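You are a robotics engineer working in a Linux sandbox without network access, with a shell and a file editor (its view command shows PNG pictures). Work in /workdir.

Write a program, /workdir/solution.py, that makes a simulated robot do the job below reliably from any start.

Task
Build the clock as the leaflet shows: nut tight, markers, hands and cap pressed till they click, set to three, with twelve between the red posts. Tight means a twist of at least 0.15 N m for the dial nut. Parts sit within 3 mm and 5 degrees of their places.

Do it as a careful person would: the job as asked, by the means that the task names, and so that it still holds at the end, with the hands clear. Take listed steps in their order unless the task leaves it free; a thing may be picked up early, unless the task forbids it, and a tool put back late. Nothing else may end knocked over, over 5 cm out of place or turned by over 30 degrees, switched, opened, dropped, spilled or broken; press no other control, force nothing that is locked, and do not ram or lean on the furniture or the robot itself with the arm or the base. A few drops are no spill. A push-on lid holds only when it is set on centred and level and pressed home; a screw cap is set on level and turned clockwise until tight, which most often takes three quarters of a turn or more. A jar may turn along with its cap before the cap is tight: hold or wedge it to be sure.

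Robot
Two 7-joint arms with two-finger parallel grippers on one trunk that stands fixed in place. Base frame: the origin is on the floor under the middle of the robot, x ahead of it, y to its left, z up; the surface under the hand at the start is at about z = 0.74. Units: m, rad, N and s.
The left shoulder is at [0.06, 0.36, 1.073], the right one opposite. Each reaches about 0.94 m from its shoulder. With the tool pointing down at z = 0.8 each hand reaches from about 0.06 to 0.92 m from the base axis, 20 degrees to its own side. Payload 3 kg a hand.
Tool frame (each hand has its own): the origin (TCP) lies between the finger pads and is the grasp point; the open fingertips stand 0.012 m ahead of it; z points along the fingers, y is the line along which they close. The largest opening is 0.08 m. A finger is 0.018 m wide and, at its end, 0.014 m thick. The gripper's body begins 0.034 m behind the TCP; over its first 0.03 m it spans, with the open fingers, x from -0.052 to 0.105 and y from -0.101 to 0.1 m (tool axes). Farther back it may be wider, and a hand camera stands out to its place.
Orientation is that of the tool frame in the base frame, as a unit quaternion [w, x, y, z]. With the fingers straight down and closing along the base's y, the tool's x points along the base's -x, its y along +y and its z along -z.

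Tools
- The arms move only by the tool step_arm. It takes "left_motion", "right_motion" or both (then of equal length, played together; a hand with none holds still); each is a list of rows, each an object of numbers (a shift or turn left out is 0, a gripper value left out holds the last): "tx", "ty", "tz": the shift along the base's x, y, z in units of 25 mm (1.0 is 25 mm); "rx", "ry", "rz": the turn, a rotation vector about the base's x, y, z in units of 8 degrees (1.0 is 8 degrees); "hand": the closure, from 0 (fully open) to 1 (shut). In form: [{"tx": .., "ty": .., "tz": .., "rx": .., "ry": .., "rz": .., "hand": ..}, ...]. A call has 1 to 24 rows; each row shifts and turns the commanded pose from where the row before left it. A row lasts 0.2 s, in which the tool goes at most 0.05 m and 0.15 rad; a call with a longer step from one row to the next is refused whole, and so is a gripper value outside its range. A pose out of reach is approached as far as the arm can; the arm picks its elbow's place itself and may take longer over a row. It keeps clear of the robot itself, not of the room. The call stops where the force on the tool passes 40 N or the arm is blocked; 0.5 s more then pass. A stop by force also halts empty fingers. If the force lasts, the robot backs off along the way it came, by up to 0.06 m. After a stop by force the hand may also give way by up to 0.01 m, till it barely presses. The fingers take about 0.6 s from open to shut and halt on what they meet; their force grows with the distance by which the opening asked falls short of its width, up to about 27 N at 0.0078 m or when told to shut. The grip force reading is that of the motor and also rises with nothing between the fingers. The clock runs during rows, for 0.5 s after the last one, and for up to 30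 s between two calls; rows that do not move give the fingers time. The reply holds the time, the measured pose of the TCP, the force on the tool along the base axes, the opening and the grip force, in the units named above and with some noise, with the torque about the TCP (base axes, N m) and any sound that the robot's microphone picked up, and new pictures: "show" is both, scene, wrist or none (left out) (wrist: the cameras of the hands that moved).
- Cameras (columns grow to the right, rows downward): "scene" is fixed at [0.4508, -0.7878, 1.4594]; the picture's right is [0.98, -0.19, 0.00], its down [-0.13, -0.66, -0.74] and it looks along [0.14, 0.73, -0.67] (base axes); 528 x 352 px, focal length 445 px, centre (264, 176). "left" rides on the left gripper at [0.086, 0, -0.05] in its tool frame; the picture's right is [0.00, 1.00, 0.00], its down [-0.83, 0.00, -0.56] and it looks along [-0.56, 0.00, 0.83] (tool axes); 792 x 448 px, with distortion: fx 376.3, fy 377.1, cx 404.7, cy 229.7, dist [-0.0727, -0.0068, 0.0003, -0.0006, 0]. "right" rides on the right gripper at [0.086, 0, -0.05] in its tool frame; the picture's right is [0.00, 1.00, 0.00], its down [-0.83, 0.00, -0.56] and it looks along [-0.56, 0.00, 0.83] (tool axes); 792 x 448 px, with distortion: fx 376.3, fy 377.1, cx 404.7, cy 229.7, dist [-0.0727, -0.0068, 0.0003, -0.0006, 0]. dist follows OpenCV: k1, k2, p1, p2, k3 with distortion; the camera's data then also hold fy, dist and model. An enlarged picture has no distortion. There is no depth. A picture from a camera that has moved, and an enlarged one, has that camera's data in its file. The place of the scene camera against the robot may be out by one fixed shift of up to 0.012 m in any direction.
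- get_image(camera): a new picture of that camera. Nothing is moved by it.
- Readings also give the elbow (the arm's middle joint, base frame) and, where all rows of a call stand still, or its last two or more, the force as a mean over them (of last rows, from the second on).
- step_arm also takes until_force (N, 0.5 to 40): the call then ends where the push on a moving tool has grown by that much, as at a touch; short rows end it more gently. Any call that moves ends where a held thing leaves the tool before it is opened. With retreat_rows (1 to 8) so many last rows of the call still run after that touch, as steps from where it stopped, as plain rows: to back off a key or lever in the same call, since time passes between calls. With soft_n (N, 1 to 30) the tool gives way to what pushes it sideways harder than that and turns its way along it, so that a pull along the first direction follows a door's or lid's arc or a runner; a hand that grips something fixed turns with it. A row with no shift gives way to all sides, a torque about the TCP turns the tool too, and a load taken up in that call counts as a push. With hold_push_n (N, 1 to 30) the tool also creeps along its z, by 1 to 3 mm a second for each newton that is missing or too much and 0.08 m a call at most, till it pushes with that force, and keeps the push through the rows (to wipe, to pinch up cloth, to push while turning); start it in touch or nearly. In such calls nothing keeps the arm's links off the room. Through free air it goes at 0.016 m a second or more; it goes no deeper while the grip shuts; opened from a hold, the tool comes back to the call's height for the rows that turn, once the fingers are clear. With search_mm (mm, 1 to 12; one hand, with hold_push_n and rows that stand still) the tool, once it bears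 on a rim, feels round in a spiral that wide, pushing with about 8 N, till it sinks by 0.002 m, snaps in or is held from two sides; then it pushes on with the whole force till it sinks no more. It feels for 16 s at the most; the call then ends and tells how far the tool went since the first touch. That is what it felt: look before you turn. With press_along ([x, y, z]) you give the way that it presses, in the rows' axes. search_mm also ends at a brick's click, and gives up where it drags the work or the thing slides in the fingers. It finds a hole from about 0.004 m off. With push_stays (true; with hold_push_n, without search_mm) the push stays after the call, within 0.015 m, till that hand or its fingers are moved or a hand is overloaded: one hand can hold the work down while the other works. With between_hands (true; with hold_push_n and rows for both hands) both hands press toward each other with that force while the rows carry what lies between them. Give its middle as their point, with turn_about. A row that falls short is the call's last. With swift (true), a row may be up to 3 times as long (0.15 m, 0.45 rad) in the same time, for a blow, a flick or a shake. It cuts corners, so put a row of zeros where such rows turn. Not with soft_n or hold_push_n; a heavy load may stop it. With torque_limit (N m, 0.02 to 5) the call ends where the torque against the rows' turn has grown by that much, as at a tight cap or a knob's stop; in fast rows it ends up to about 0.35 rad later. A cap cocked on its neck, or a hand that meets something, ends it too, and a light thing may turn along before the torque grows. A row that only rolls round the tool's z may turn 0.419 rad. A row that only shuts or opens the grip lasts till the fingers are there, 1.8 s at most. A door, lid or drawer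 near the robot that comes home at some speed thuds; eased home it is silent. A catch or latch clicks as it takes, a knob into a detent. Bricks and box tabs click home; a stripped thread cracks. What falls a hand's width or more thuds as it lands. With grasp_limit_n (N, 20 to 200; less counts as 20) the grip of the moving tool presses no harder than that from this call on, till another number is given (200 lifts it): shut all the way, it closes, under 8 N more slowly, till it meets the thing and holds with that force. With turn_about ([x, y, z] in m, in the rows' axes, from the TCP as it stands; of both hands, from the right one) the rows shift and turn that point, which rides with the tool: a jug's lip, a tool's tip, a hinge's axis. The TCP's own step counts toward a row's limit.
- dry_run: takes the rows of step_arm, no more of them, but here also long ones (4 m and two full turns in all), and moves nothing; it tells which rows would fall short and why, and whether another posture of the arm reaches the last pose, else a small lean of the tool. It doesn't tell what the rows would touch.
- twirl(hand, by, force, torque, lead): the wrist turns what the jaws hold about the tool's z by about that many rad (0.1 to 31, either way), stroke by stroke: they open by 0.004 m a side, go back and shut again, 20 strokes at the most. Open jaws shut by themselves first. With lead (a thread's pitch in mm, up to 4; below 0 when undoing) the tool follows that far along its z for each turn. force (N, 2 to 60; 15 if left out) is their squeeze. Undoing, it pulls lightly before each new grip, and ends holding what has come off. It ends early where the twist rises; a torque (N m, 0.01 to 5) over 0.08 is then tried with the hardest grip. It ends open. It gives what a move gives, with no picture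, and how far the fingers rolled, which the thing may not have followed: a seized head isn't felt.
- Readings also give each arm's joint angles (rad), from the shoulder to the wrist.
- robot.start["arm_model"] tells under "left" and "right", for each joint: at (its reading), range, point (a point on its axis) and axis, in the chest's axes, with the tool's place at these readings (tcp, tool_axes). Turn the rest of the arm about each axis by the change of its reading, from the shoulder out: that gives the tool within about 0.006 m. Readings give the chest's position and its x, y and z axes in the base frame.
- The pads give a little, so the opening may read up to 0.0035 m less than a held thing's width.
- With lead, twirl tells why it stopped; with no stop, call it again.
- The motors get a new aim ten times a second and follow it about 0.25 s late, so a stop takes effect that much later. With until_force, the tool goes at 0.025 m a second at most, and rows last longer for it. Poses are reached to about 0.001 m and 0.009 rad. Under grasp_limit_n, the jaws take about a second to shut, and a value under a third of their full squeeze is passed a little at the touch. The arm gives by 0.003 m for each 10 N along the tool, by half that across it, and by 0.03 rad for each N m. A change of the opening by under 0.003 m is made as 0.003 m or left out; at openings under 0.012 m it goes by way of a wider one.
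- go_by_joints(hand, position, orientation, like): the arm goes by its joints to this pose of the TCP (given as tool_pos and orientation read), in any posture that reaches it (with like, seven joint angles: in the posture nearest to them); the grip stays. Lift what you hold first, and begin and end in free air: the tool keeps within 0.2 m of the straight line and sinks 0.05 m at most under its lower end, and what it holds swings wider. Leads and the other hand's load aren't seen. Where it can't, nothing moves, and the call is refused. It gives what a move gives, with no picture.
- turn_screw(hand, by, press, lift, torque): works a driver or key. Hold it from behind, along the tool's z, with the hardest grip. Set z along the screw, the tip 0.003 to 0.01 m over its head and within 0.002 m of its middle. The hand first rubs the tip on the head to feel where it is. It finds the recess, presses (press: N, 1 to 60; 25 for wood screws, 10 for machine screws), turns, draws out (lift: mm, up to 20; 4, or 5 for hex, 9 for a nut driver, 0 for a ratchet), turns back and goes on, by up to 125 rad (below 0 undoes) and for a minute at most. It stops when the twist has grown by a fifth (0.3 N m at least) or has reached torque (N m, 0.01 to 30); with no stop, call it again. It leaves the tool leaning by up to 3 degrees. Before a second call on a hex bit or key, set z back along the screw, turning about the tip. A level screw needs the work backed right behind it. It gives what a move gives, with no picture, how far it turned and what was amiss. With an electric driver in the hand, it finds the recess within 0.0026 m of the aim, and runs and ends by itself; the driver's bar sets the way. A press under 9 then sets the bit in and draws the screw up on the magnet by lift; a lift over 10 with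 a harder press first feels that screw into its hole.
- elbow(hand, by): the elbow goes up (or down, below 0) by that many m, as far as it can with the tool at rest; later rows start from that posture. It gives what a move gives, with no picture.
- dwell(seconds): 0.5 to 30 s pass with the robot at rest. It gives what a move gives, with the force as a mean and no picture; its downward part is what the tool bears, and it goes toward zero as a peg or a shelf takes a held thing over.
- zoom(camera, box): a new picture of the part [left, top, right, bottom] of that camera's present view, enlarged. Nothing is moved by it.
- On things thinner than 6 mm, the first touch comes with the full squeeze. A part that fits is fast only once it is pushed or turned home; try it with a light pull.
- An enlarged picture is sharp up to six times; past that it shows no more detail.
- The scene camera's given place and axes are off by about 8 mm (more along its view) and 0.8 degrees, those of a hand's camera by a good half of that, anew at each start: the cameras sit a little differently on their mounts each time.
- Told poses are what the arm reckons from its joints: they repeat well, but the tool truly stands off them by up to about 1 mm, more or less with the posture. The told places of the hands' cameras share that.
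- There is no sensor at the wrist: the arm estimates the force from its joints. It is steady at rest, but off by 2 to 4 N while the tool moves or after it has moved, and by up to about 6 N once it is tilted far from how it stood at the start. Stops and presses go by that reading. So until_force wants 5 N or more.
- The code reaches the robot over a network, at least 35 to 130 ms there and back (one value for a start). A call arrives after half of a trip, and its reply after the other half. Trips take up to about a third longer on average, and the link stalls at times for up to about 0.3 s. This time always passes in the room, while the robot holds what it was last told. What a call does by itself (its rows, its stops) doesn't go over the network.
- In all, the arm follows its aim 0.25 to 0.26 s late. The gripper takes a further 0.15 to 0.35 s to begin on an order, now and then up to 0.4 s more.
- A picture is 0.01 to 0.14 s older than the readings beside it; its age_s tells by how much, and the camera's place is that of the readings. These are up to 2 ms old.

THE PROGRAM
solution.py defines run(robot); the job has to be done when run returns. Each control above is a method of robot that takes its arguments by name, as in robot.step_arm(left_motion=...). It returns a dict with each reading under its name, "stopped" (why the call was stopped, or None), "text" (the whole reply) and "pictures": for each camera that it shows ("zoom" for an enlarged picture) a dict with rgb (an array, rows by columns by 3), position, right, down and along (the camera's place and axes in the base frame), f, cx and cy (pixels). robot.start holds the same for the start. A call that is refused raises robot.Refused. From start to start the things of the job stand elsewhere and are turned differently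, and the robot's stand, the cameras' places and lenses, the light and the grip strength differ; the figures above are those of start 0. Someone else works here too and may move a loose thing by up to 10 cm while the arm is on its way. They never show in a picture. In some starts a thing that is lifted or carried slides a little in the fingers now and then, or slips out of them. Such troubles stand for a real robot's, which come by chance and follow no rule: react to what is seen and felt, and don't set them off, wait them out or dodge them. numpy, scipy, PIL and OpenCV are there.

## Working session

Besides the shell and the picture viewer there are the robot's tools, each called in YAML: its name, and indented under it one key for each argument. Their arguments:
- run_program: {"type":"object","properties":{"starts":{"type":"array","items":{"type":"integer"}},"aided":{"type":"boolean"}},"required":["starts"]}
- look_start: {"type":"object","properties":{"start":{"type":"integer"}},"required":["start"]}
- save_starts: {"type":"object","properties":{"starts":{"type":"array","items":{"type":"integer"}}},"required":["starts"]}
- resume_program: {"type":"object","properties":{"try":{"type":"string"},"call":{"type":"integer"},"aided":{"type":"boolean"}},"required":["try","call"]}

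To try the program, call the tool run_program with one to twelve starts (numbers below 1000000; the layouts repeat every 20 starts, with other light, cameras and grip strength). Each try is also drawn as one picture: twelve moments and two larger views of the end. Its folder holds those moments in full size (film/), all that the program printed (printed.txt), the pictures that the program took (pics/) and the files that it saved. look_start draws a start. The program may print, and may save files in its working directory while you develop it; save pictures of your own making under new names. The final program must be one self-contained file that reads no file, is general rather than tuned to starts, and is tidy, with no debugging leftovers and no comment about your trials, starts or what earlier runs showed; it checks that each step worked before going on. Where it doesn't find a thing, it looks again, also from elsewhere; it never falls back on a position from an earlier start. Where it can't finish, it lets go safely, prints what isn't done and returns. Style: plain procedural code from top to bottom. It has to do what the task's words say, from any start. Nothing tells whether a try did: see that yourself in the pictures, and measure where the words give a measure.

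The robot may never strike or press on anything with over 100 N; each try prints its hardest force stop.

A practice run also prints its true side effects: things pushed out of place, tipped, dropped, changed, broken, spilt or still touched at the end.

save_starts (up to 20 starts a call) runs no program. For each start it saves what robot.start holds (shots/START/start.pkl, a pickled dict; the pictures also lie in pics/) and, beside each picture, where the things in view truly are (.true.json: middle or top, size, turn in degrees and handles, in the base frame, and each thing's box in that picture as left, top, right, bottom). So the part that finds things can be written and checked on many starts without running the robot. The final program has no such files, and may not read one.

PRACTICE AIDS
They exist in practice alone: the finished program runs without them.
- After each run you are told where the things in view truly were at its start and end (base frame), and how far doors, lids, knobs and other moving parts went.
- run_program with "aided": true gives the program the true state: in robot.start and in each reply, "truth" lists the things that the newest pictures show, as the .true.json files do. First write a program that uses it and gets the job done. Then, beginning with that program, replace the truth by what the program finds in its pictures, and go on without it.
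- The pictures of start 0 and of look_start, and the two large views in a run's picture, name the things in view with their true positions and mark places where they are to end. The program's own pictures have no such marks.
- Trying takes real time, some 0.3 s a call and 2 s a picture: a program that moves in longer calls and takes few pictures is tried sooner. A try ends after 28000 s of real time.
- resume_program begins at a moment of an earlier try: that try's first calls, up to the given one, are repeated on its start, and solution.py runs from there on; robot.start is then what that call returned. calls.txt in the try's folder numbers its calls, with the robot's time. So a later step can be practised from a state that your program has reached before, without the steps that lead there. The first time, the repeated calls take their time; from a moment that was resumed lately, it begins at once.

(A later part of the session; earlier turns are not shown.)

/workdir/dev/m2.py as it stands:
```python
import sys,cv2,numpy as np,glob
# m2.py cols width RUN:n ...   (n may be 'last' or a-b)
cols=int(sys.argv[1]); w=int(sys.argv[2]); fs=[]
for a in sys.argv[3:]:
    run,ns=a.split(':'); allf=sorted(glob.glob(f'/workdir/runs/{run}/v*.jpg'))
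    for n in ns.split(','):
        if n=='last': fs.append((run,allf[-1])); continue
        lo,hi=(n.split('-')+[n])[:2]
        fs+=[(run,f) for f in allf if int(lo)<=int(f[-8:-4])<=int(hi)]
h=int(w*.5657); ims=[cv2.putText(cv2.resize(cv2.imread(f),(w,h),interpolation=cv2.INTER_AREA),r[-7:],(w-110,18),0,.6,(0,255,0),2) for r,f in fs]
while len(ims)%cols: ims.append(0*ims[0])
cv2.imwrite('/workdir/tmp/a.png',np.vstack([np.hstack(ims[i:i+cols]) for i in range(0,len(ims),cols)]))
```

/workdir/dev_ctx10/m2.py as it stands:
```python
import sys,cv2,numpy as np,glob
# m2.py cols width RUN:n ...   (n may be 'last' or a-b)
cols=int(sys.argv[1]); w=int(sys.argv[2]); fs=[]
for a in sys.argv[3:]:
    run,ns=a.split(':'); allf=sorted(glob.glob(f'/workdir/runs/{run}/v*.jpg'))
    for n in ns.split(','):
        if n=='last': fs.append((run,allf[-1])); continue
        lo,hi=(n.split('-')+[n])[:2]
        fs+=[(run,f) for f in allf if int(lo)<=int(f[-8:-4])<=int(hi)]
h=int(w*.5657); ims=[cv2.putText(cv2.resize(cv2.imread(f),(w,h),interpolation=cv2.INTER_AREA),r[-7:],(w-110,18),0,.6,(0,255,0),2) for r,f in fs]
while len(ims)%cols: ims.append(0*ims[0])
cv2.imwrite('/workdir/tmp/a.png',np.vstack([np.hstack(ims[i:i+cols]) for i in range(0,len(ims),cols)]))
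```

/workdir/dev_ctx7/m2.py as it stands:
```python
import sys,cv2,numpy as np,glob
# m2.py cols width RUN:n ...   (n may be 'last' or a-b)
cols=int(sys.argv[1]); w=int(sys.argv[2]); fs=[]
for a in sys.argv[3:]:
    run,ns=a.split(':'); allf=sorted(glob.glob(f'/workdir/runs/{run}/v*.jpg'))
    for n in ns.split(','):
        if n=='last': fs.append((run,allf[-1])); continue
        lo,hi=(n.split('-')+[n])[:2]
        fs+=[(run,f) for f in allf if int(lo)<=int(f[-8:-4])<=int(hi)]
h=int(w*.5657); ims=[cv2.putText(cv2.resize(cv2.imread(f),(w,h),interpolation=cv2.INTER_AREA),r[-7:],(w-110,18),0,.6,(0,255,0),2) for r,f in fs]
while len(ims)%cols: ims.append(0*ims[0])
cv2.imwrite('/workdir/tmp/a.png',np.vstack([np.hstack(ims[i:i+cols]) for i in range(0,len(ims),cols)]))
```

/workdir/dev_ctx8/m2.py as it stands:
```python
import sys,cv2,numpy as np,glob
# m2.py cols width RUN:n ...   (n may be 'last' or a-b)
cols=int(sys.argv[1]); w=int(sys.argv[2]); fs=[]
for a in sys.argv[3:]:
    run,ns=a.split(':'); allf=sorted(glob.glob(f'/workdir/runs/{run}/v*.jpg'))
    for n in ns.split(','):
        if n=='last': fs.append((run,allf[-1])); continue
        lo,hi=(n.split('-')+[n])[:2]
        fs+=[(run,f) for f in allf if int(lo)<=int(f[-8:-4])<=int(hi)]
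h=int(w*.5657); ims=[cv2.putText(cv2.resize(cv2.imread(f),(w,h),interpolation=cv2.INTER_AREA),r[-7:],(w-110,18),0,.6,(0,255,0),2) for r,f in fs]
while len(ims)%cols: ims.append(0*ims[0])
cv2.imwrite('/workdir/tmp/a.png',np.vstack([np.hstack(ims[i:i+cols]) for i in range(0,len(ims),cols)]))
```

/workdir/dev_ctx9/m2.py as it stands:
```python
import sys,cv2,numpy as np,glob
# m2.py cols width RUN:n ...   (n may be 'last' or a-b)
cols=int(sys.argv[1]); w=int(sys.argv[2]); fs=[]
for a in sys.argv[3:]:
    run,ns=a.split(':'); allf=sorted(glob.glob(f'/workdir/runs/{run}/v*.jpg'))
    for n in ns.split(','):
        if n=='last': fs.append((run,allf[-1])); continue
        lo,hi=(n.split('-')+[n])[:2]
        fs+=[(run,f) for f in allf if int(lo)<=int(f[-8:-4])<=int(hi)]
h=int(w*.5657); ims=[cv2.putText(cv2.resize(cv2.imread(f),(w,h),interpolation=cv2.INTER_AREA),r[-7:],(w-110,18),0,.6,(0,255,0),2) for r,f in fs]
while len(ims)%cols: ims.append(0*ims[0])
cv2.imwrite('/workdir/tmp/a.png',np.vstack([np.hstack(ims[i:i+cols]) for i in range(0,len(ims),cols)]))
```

```bash
cd /workdir && grep -n "Trouble\|stray\|== step 18\|thud\|set down\|plan \|grip \[" runs/056_start143/log.txt | sed -n '/step 18/,$p' | cut -c1-220; ls runs/056_start143 | grep -v "^v0\|^ck"; python3 dev/m2.py 2 792 056_start143:686-730
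```

```text
566:== step 18 small marker 8 call 638 real 802 elbow y 0.30
576:   grip [0.52 0.03 4.49] 0 False
579:  #652 t950 step_arm 7  l [579.8  26.  879.6] F[ 0.  1. -1.] w0.0 heard: thud  stopped in row 6 (left hand): the held thing left the tool; the commanded pose is now the measured one
580:Trouble with the small marker 8: the small marker slipped out of the fingers
602:   stray small marker [579.04  56.73 757.79] [579.23  53.56 745.64] 90 -95 0.6 True
614:   stray small marker [569.69  49.52 763.34] [578.98  53.79 746.45] 89 -95 0.63 True
616:   plan left -80 0 0.0 0.016
625:   grip [-1.26  1.18  9.69] -80 True
628:  #739 t1052 step_arm 3  l [546.  -17.5 880.5] F[ 2.  3. -1.] w0.0 heard: thud  stopped in row 3 (left hand): the held thing left the tool; the commanded pose is now the measured one
629:Trouble with the small marker 8: the small marker slipped out of the fingers
653:   stray small marker [682.1   75.01 757.79] [682.7   75.   745.62] 73 91 0.3 True
673:   stray small marker [450.45  -4.   757.79] [454.54  -6.9  760.26] 77 -180 0.34 False
683:   stray small marker [ 553.66 -387.    757.79] [ 554.64 -391.68  749.45] 18 -41 0.46 True
696:   stray small marker [460.55 108.31 757.79] [465.13 103.78 767.8 ] 110 1 0.24 False
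705:   stray small marker [460.55 128.81 757.79] [465.76 130.63 743.91] 72 -179 0.32 True
706:Trouble with the small marker 8: the small marker was not found
742:   stray small marker [ 553.41 -388.    757.79] [ 554.41 -391.37  749.04] 15 -32 0.46 True
754:   stray small marker [ 454.37 -223.43  757.79] [ 453.32 -212.74  777.43] 107 2 0.45 False
763:   stray small marker [413.71 -72.86 757.79] [419.77 -64.17 748.8 ] 71 -180 0.21 True
774:   stray small marker [460.71 137.64 757.79] [465.84 136.56 742.97] 72 -180 0.32 True
775:Trouble with the small marker 8: the small marker was not found
810:   stray small marker [ 550.05 -387.5   757.79] [ 554.08 -391.84  750.45] 19 -36 0.47 True
821:   stray small marker [413.29 -72.78 757.79] [417.87 -63.44 753.37] 71 -180 0.19 True
822:Trouble with the small marker 8: the small marker was not found
859:   stray small marker [450.51  52.5  757.79] [452.8   38.   738.77] 105 -13 0.22 True
868:   stray small marker [ 553.19 -388.5   757.79] [ 554.7  -391.79  749.27] 19 -40 0.47 True
869:Trouble with the small marker 8: the small marker was not found
calls.txt
film
film.png
log.txt
pics
printed.txt
solution.py
v1003.jpg
v1003.pkl
v1009.jpg
v1009.pkl
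v1015.jpg
v1015.pkl
v1023.jpg
v1023.pkl
v1029.jpg
v1029.pkl
v1035.jpg
v1035.pkl
v1039.jpg
v1039.pkl
v1040.jpg
v1040.pkl
v1046.jpg
v1046.pkl
v1047.jpg
v1047.pkl
v1054.jpg
v1054.pkl
v1060.jpg
v1060.pkl
v1066.jpg
v1066.pkl
v1072.jpg
v1072.pkl
v1078.jpg
v1078.pkl
v1085.jpg
v1085.pkl
v1091.jpg
v1091.pkl
v1097.jpg
v1097.pkl
v1106.jpg
v1106.pkl
v1112.jpg
v1112.pkl
v1116.jpg
v1116.pkl
v1121.jpg
v1121.pkl
v1129.jpg
v1129.pkl
v1135.jpg
v1135.pkl
v1142.jpg
v1142.pkl
v1146.jpg
v1146.pkl
v1147.jpg
v1147.pkl
v1152.jpg
v1152.pkl
v1153.jpg
v1153.pkl
v1160.jpg
v1160.pkl
v1166.jpg
v1166.pkl
v1172.jpg
v1172.pkl
v1178.jpg
v1178.pkl
v1184.jpg
v1184.pkl
v1191.jpg
v1191.pkl
v1197.jpg
v1197.pkl
v1203.jpg
v1203.pkl
v1212.jpg
v1212.pkl
v1218.jpg
v1218.pkl
v1223.jpg
v1223.pkl
v1229.jpg
v1229.pkl
v1234.jpg
v1234.pkl
v1241.jpg
v1241.pkl
```

View /workdir/tmp/a.png

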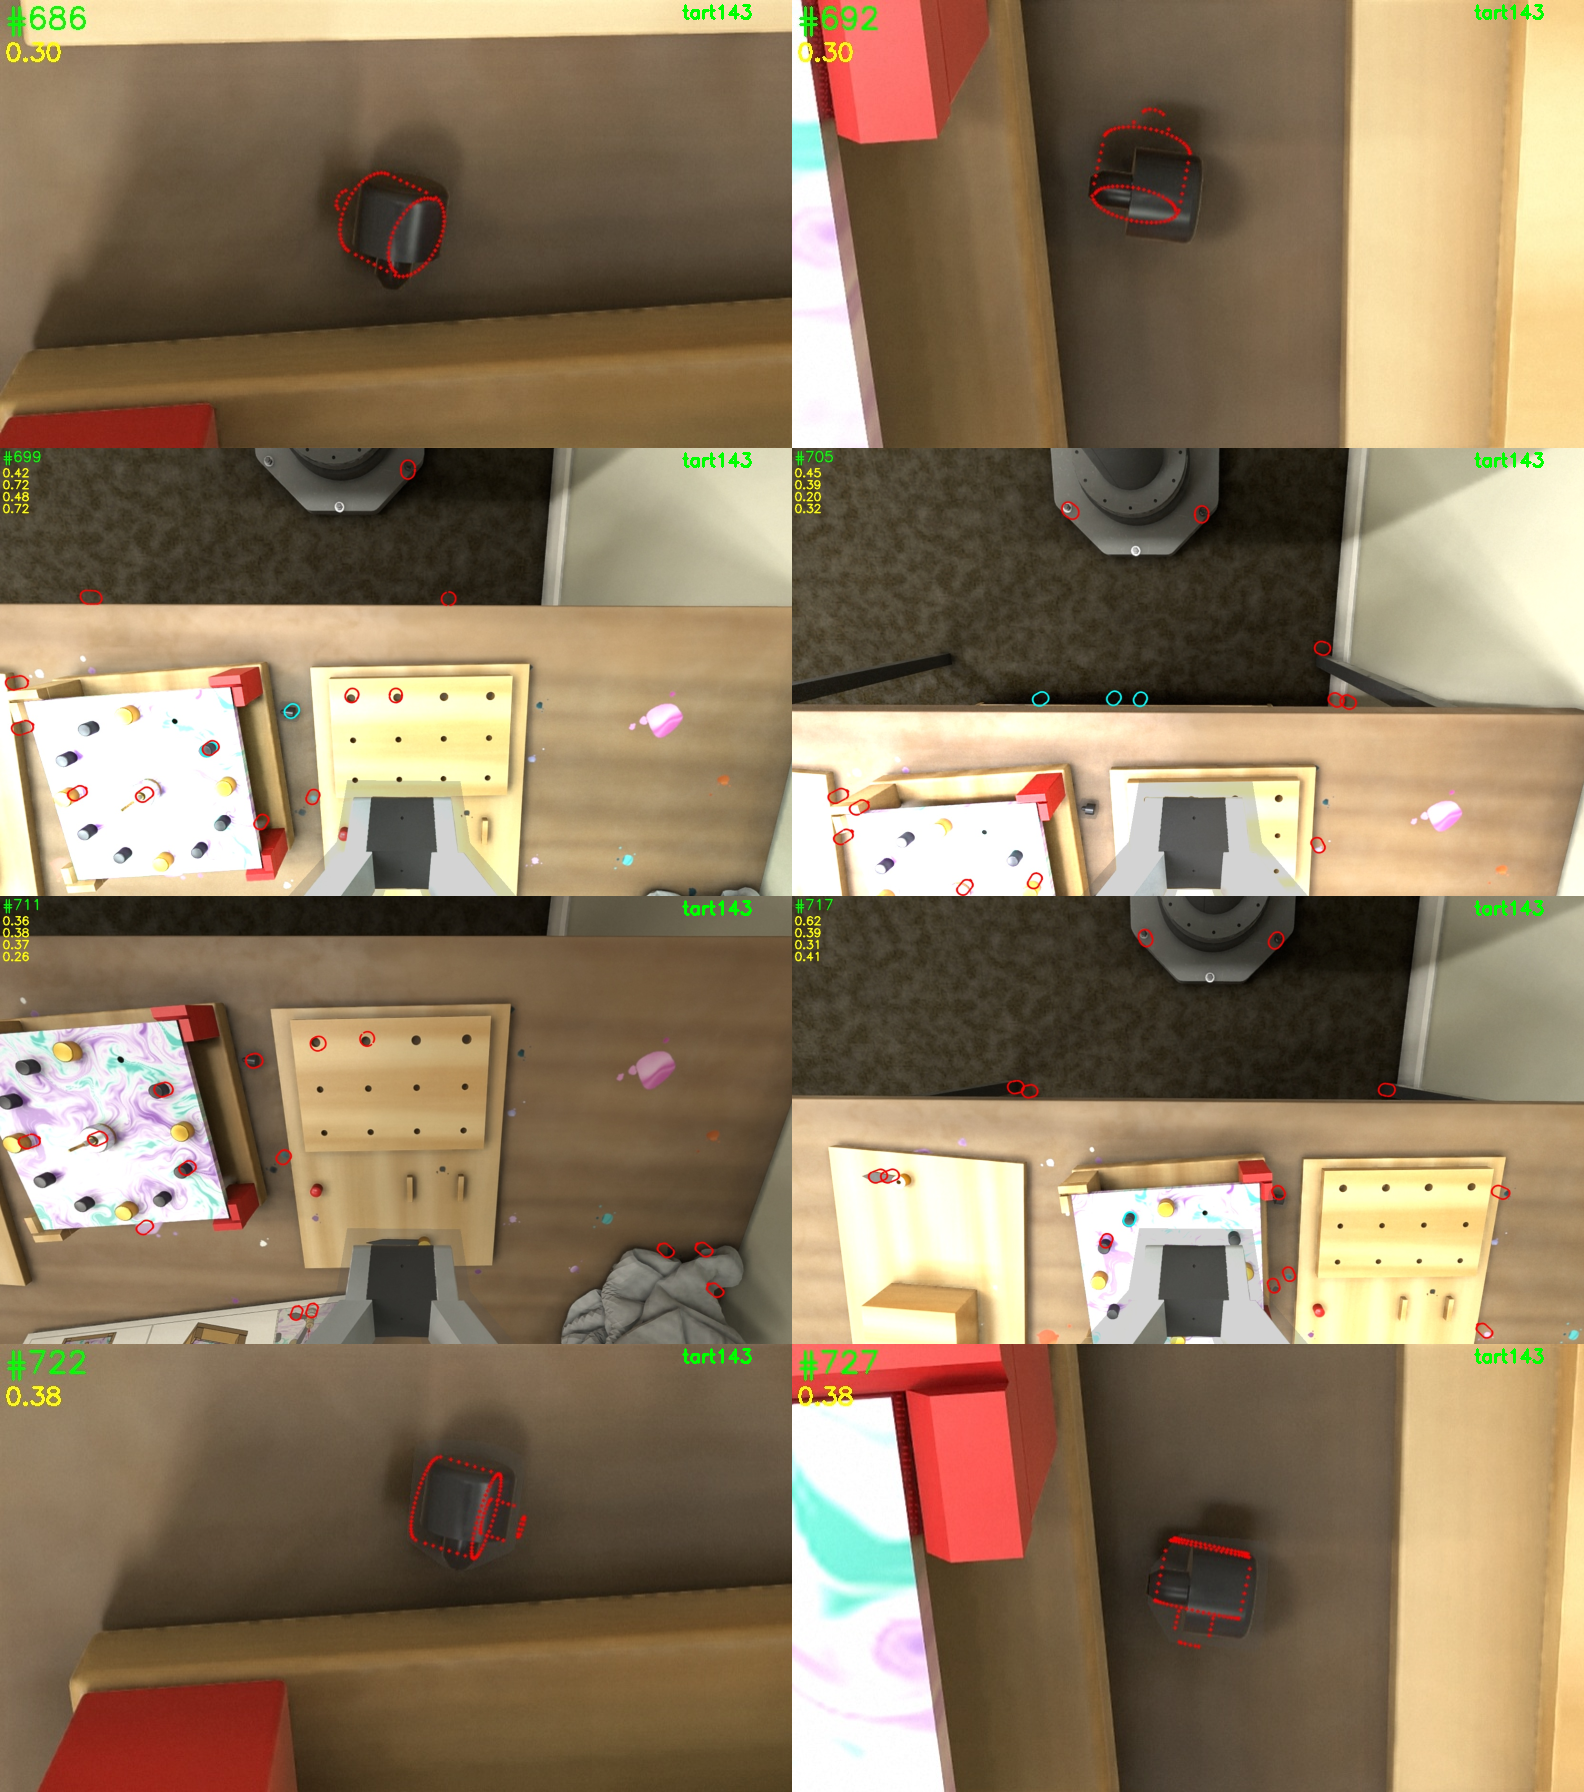

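```bash
cd /workdir && grep "   stray" runs/0[3-9]*/log.txt | awk '$NF=="True" && $(NF-1)>=0.48 && $(NF-1)<0.75' | cut -c6-150; grep -n "stray small marker" runs/056_start149/log.txt | cut -c1-150
```

```text
032_start50/log.txt:   stray small marker [ 457.92 -156.77  806.2 ] [ 455.39 -157.36  808.38] 58 5 0.65 True
033_start50/log.txt:   stray small marker [483.5  216.31 763.95] [481.47 216.97 772.51] 10 61 0.74 True
033_start50/log.txt:   stray small marker [ 566.91 -121.47  805.82] [ 567.92 -116.95  808.81] 59 -133 0.68 True
033_start50/log.txt:   stray small marker [533.33 194.1  753.74] [534.08 195.14 750.86] 105 -60 0.6 True
034_start50/log.txt:   stray small marker [462.67 106.88 764.27] [463.13 106.7  762.68] 180 90 0.73 True
034_start50/log.txt:   stray small marker [451.   116.5  758.42] [449.39 115.95 763.12] 179 -74 0.73 True
034_start50/log.txt:   stray small marker [428.29 -65.74 805.74] [427.75 -65.67 805.38] 92 -179 0.72 True
034_start50/log.txt:   stray small marker [424.45 -64.52 806.52] [424.35 -64.73 805.12] 91 178 0.71 True
034_start50/log.txt:   stray small marker [483.37  75.9  758.79] [486.38  79.29 753.99] 179 -23 0.69 True
034_start50/log.txt:   stray small marker [486.    79.   758.42] [486.51  79.16 753.78] 179 -58 0.69 True
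034_start50/log.txt:   stray small marker [486.    79.   758.42] [486.83  79.16 753.75] 180 90 0.69 True
034_start50/log.txt:   stray small marker [486.5   79.   758.42] [486.4   79.25 753.7 ] 179 -59 0.7 True
034_start50/log.txt:   stray small marker [486.    79.   758.42] [486.28  79.46 754.12] 179 -85 0.7 True
034_start50/log.txt:   stray small marker [486.    79.   758.42] [486.62  79.3  753.59] 180 90 0.69 True
035_start50/log.txt:   stray small marker [481.48  74.71 760.34] [486.62  79.33 754.09] 179 -76 0.67 True
035_start50/log.txt:   stray small marker [486.    79.   758.42] [486.56  79.33 753.83] 179 -31 0.71 True
035_start50/log.txt:   stray small marker [486.    79.   758.42] [486.32  79.34 752.96] 180 90 0.69 True
035_start50/log.txt:   stray small marker [486.5   79.   758.42] [486.45  79.3  753.95] 179 -72 0.7 True
035_start50/log.txt:   stray small marker [486.5   79.   758.42] [486.25  79.41 752.6 ] 180 90 0.69 True
035_start50/log.txt:   stray small marker [486.5   79.5  758.42] [486.56  79.1  754.04] 180 90 0.69 True
036_start50/log.txt:   stray small marker [485.33  81.31 755.19] [486.05  79.74 753.02] 179 15 0.67 True
036_start50/log.txt:   stray small marker [485.5   80.   758.42] [485.85  80.   753.57] 179 -69 0.69 True
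036_start50/log.txt:   stray small marker [485.5   80.   758.42] [485.92  79.85 753.65] 179 7 0.67 True
036_start50/log.txt:   stray small marker [485.5   79.5  758.42] [485.93  79.9  753.54] 179 -44 0.68 True
036_start50/log.txt:   stray small marker [485.5   79.5  758.42] [485.81  80.12 754.22] 177 -162 0.68 True
037_start59/log.txt:   stray hour hand [602.   177.5  756.89] [602.76 177.05 752.62] 0 153 0.51 True
040_start67/log.txt:   stray minute hand [570.59 -56.37 805.43] [559.17 -52.04 804.39] 2 -75 0.5 True
056_start143/log.txt:   stray small marker [579.04  56.73 757.79] [579.23  53.56 745.64] 90 -95 0.6 True
056_start143/log.txt:   stray small marker [569.69  49.52 763.34] [578.98  53.79 746.45] 89 -95 0.63 True
056_start149/log.txt:   stray small marker [564.27 -78.27 804.54] [565.7  -77.84 800.37] 75 92 0.53 True
056_start149/log.txt:   stray small marker [564.42 -78.74 804.62] [565.38 -77.65 801.77] 77 89 0.51 True
056_start149/log.txt:   stray small marker [564.54 -78.57 804.08] [565.82 -77.35 800.09] 80 93 0.53 True
056_start149/log.txt:   stray small marker [564.84 -78.65 803.95] [564.23 -78.16 805.11] 92 -173 0.71 True
056_start149/log.txt:   stray small marker [564.54 -78.78 804.6 ] [565.02 -78.49 802.9 ] 17 8 0.54 True
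056_start149/log.txt:   stray small marker [564.68 -78.58 804.38] [565.67 -77.54 801.47] 76 88 0.51 True
516:   stray small marker [553.2   73.91 757.86] [552.48  74.44 762.51] 0 -180 0.92 True
542:   stray small marker [567.92 -78.36 804.61] [566.9  -78.71 808.58] 1 -43 0.93 True
643:   stray small marker [579.07  75.24 763.22] [578.19  75.7  762.87] 180 90 0.8 True
670:   stray small marker [564.27 -78.27 804.54] [565.7  -77.84 800.37] 75 92 0.53 True
693:   stray small marker [408.65  31.5  757.86] [405.41  24.52 776.06] 74 180 0.2 False
732:   stray small marker [564.42 -78.74 804.62] [565.38 -77.65 801.77] 77 89 0.51 True
743:   stray small marker [756.87 158.73 757.86] [747.08 170.58 749.14] 180 90 0.43 False
751:   stray small marker [408.68  27.5  757.86] [405.21  27.23 769.15] 100 0 0.3 True
791:   stray small marker [564.54 -78.57 804.08] [565.82 -77.35 800.09] 80 93 0.53 True
802:   stray small marker [756.77 158.72 757.86] [747.72 170.33 756.34] 26 -41 0.7 False
810:   stray small marker [408.69  28.   757.86] [405.32  30.45 776.27] 74 180 0.17 False
850:   stray small marker [564.84 -78.65 803.95] [564.23 -78.16 805.11] 92 -173 0.71 True
885:   stray small marker [564.54 -78.78 804.6 ] [565.02 -78.49 802.9 ] 17 8 0.54 True
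912:   stray small marker [756.98 158.69 757.86] [747.56 170.14 756.49] 29 -143 0.7 False
918:   stray small marker [408.73  26.5  757.86] [403.53  25.1  776.88] 101 0 0.34 False
957:   stray small marker [564.68 -78.58 804.38] [565.67 -77.54 801.47] 76 88 0.51 True
962:   stray small marker [408.51  25.   757.86] [404.03  22.92 775.35] 101 0 0.33 True
```

```bash
cd /workdir && for s in 140 145; do grep -B7 -A9 "fell short" runs/056_start$s/log.txt | cut -c1-260; echo; done; cat dev/ed.py
```

```text
  #823 t1234 step_arm 8 {'hold_push_n': 20, 'press_along': [0, 0, -1]} l [ 658.3 -115.6  843.6] F[-5.  7. 19.] w10.9 heard: snap
   pushed True
  #824 t1235 step_arm 1{'hand': 0.73875}  l [ 659.1 -115.6  843.3] F[-0.  1. -1.] w20.7 
  #825 t1236 step_arm 2  l [ 657.3 -115.9  860.4] F[ 0.  4. -1.] w20.7 
== step 22 last look at the clock call 826 real 986 elbow y 0.25
  #827 t1238 step_arm 1  l [ 657.4 -115.7  880.2] F[-1.  4. -2.] w20.7 
  #828 t1240 step_arm 3  l [ 652.3 -116.2  955.1] F[ 1.  3. -0.] w20.7 left hand out of reach, approached as far as the arm can: row 3 (row 3: the arm is stretched; short by 0.01 m and 0.035 rad)
Trouble with the last look at the clock: the left hand fell short of its goal
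  #830 t1241 step_arm 1  l [ 646.  -118.1  952.9] F[2. 3. 0.] w20.7 
   cradle [ 659.14 -115.31  740.45] 9.6 0.96
  #833 t1245 step_arm 7  l [ 655.7 -120.1  964.4] F[1. 2. 0.] w20.7 
  #834 t1246 step_arm 1{'hand': 0.0}  l [ 655.8 -120.   964.2] F[1. 2. 0.] w80.0 
   dial [-0.11 -0.1   0.52] 0.96
   final lar 0.75
   final sma 0.95
   final sma 0.95
   final lar 0.92

  #426 t712 step_arm 3  l [591.4 256.2 880.4] F[-1.  1. -1.] w24.3 
  #427 t715 go_by_joints 0 [ 0.18  0.38 -0.    2.04  0.06  0.98  0.15] l [591.9 256.6 880.4] F[-0. -0. -0.] w24.3 
   stray small marker [584.16 259.56 763.04] [583.97 258.99 762.81] 0 -62 0.92 True
  #430 t720 step_arm 1{'hand': 0.7250000000000001}  r [ 360.9 -440.2 1049. ] F[-1.  0.  2.] w21.6 
   plan right 90 -15 0.0 0.003
  #431 t723 step_arm 9  l [ 500.   350.5 1200.1] F[-0. -0. -2.] w24.3 
  #432 t728 step_arm 19  r [581.5 256.  882. ] F[-1. -1.  0.] w21.6 right hand out of reach, approached as far as the arm can: row 19 (row 19: the arm is stretched; short by 0.01 m and 0.017 rad)
Trouble with the small marker 1: the right hand fell short of its goal
  #434 t734 step_arm 19  r [ 360.3 -439.7 1049.4] F[-0.  1.  2.] w21.6 
  #435 t738 step_arm 13  l [665.6 -66.7 952.6] F[-0. -1. -1.] w24.3 
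   cradle [680.93 -64.37 740.97] -169.7 0.98
  #438 t742 step_arm 13  l [ 500.7  350.1 1198.9] F[-0. -1. -2.] w24.3 
  #439 t747 step_arm 14  r [749.4 -88.4 880.1] F[-2.  0. -1.] w21.6 
  #440 t748 step_arm 1  r [748.3 -88.4 861.8] F[1. 0. 2.] w21.6 
   dial [ 0.48 -0.5  -0.46] 1.0
   sits [0.01 1.21 0.18] 0.07 0.01
  #444 t751 step_arm 1  r [748.4 -88.3 879.1] F[-1.  0.  1.] w21.6 

def sub(path, old, new, count=1):
    path='/workdir/dev/'+path; s=open(path).read()
    assert old in s, (path, old[:60])
    open(path,'w').write(s.replace(old,new,count))
def between(path, a, b, new):
    path='/workdir/dev/'+path; s=open(path).read(); i=s.index(a); j=s.index(b,i+1) if b else len(s)
    open(path,'w').write(s[:i]+new+s[j:])
```

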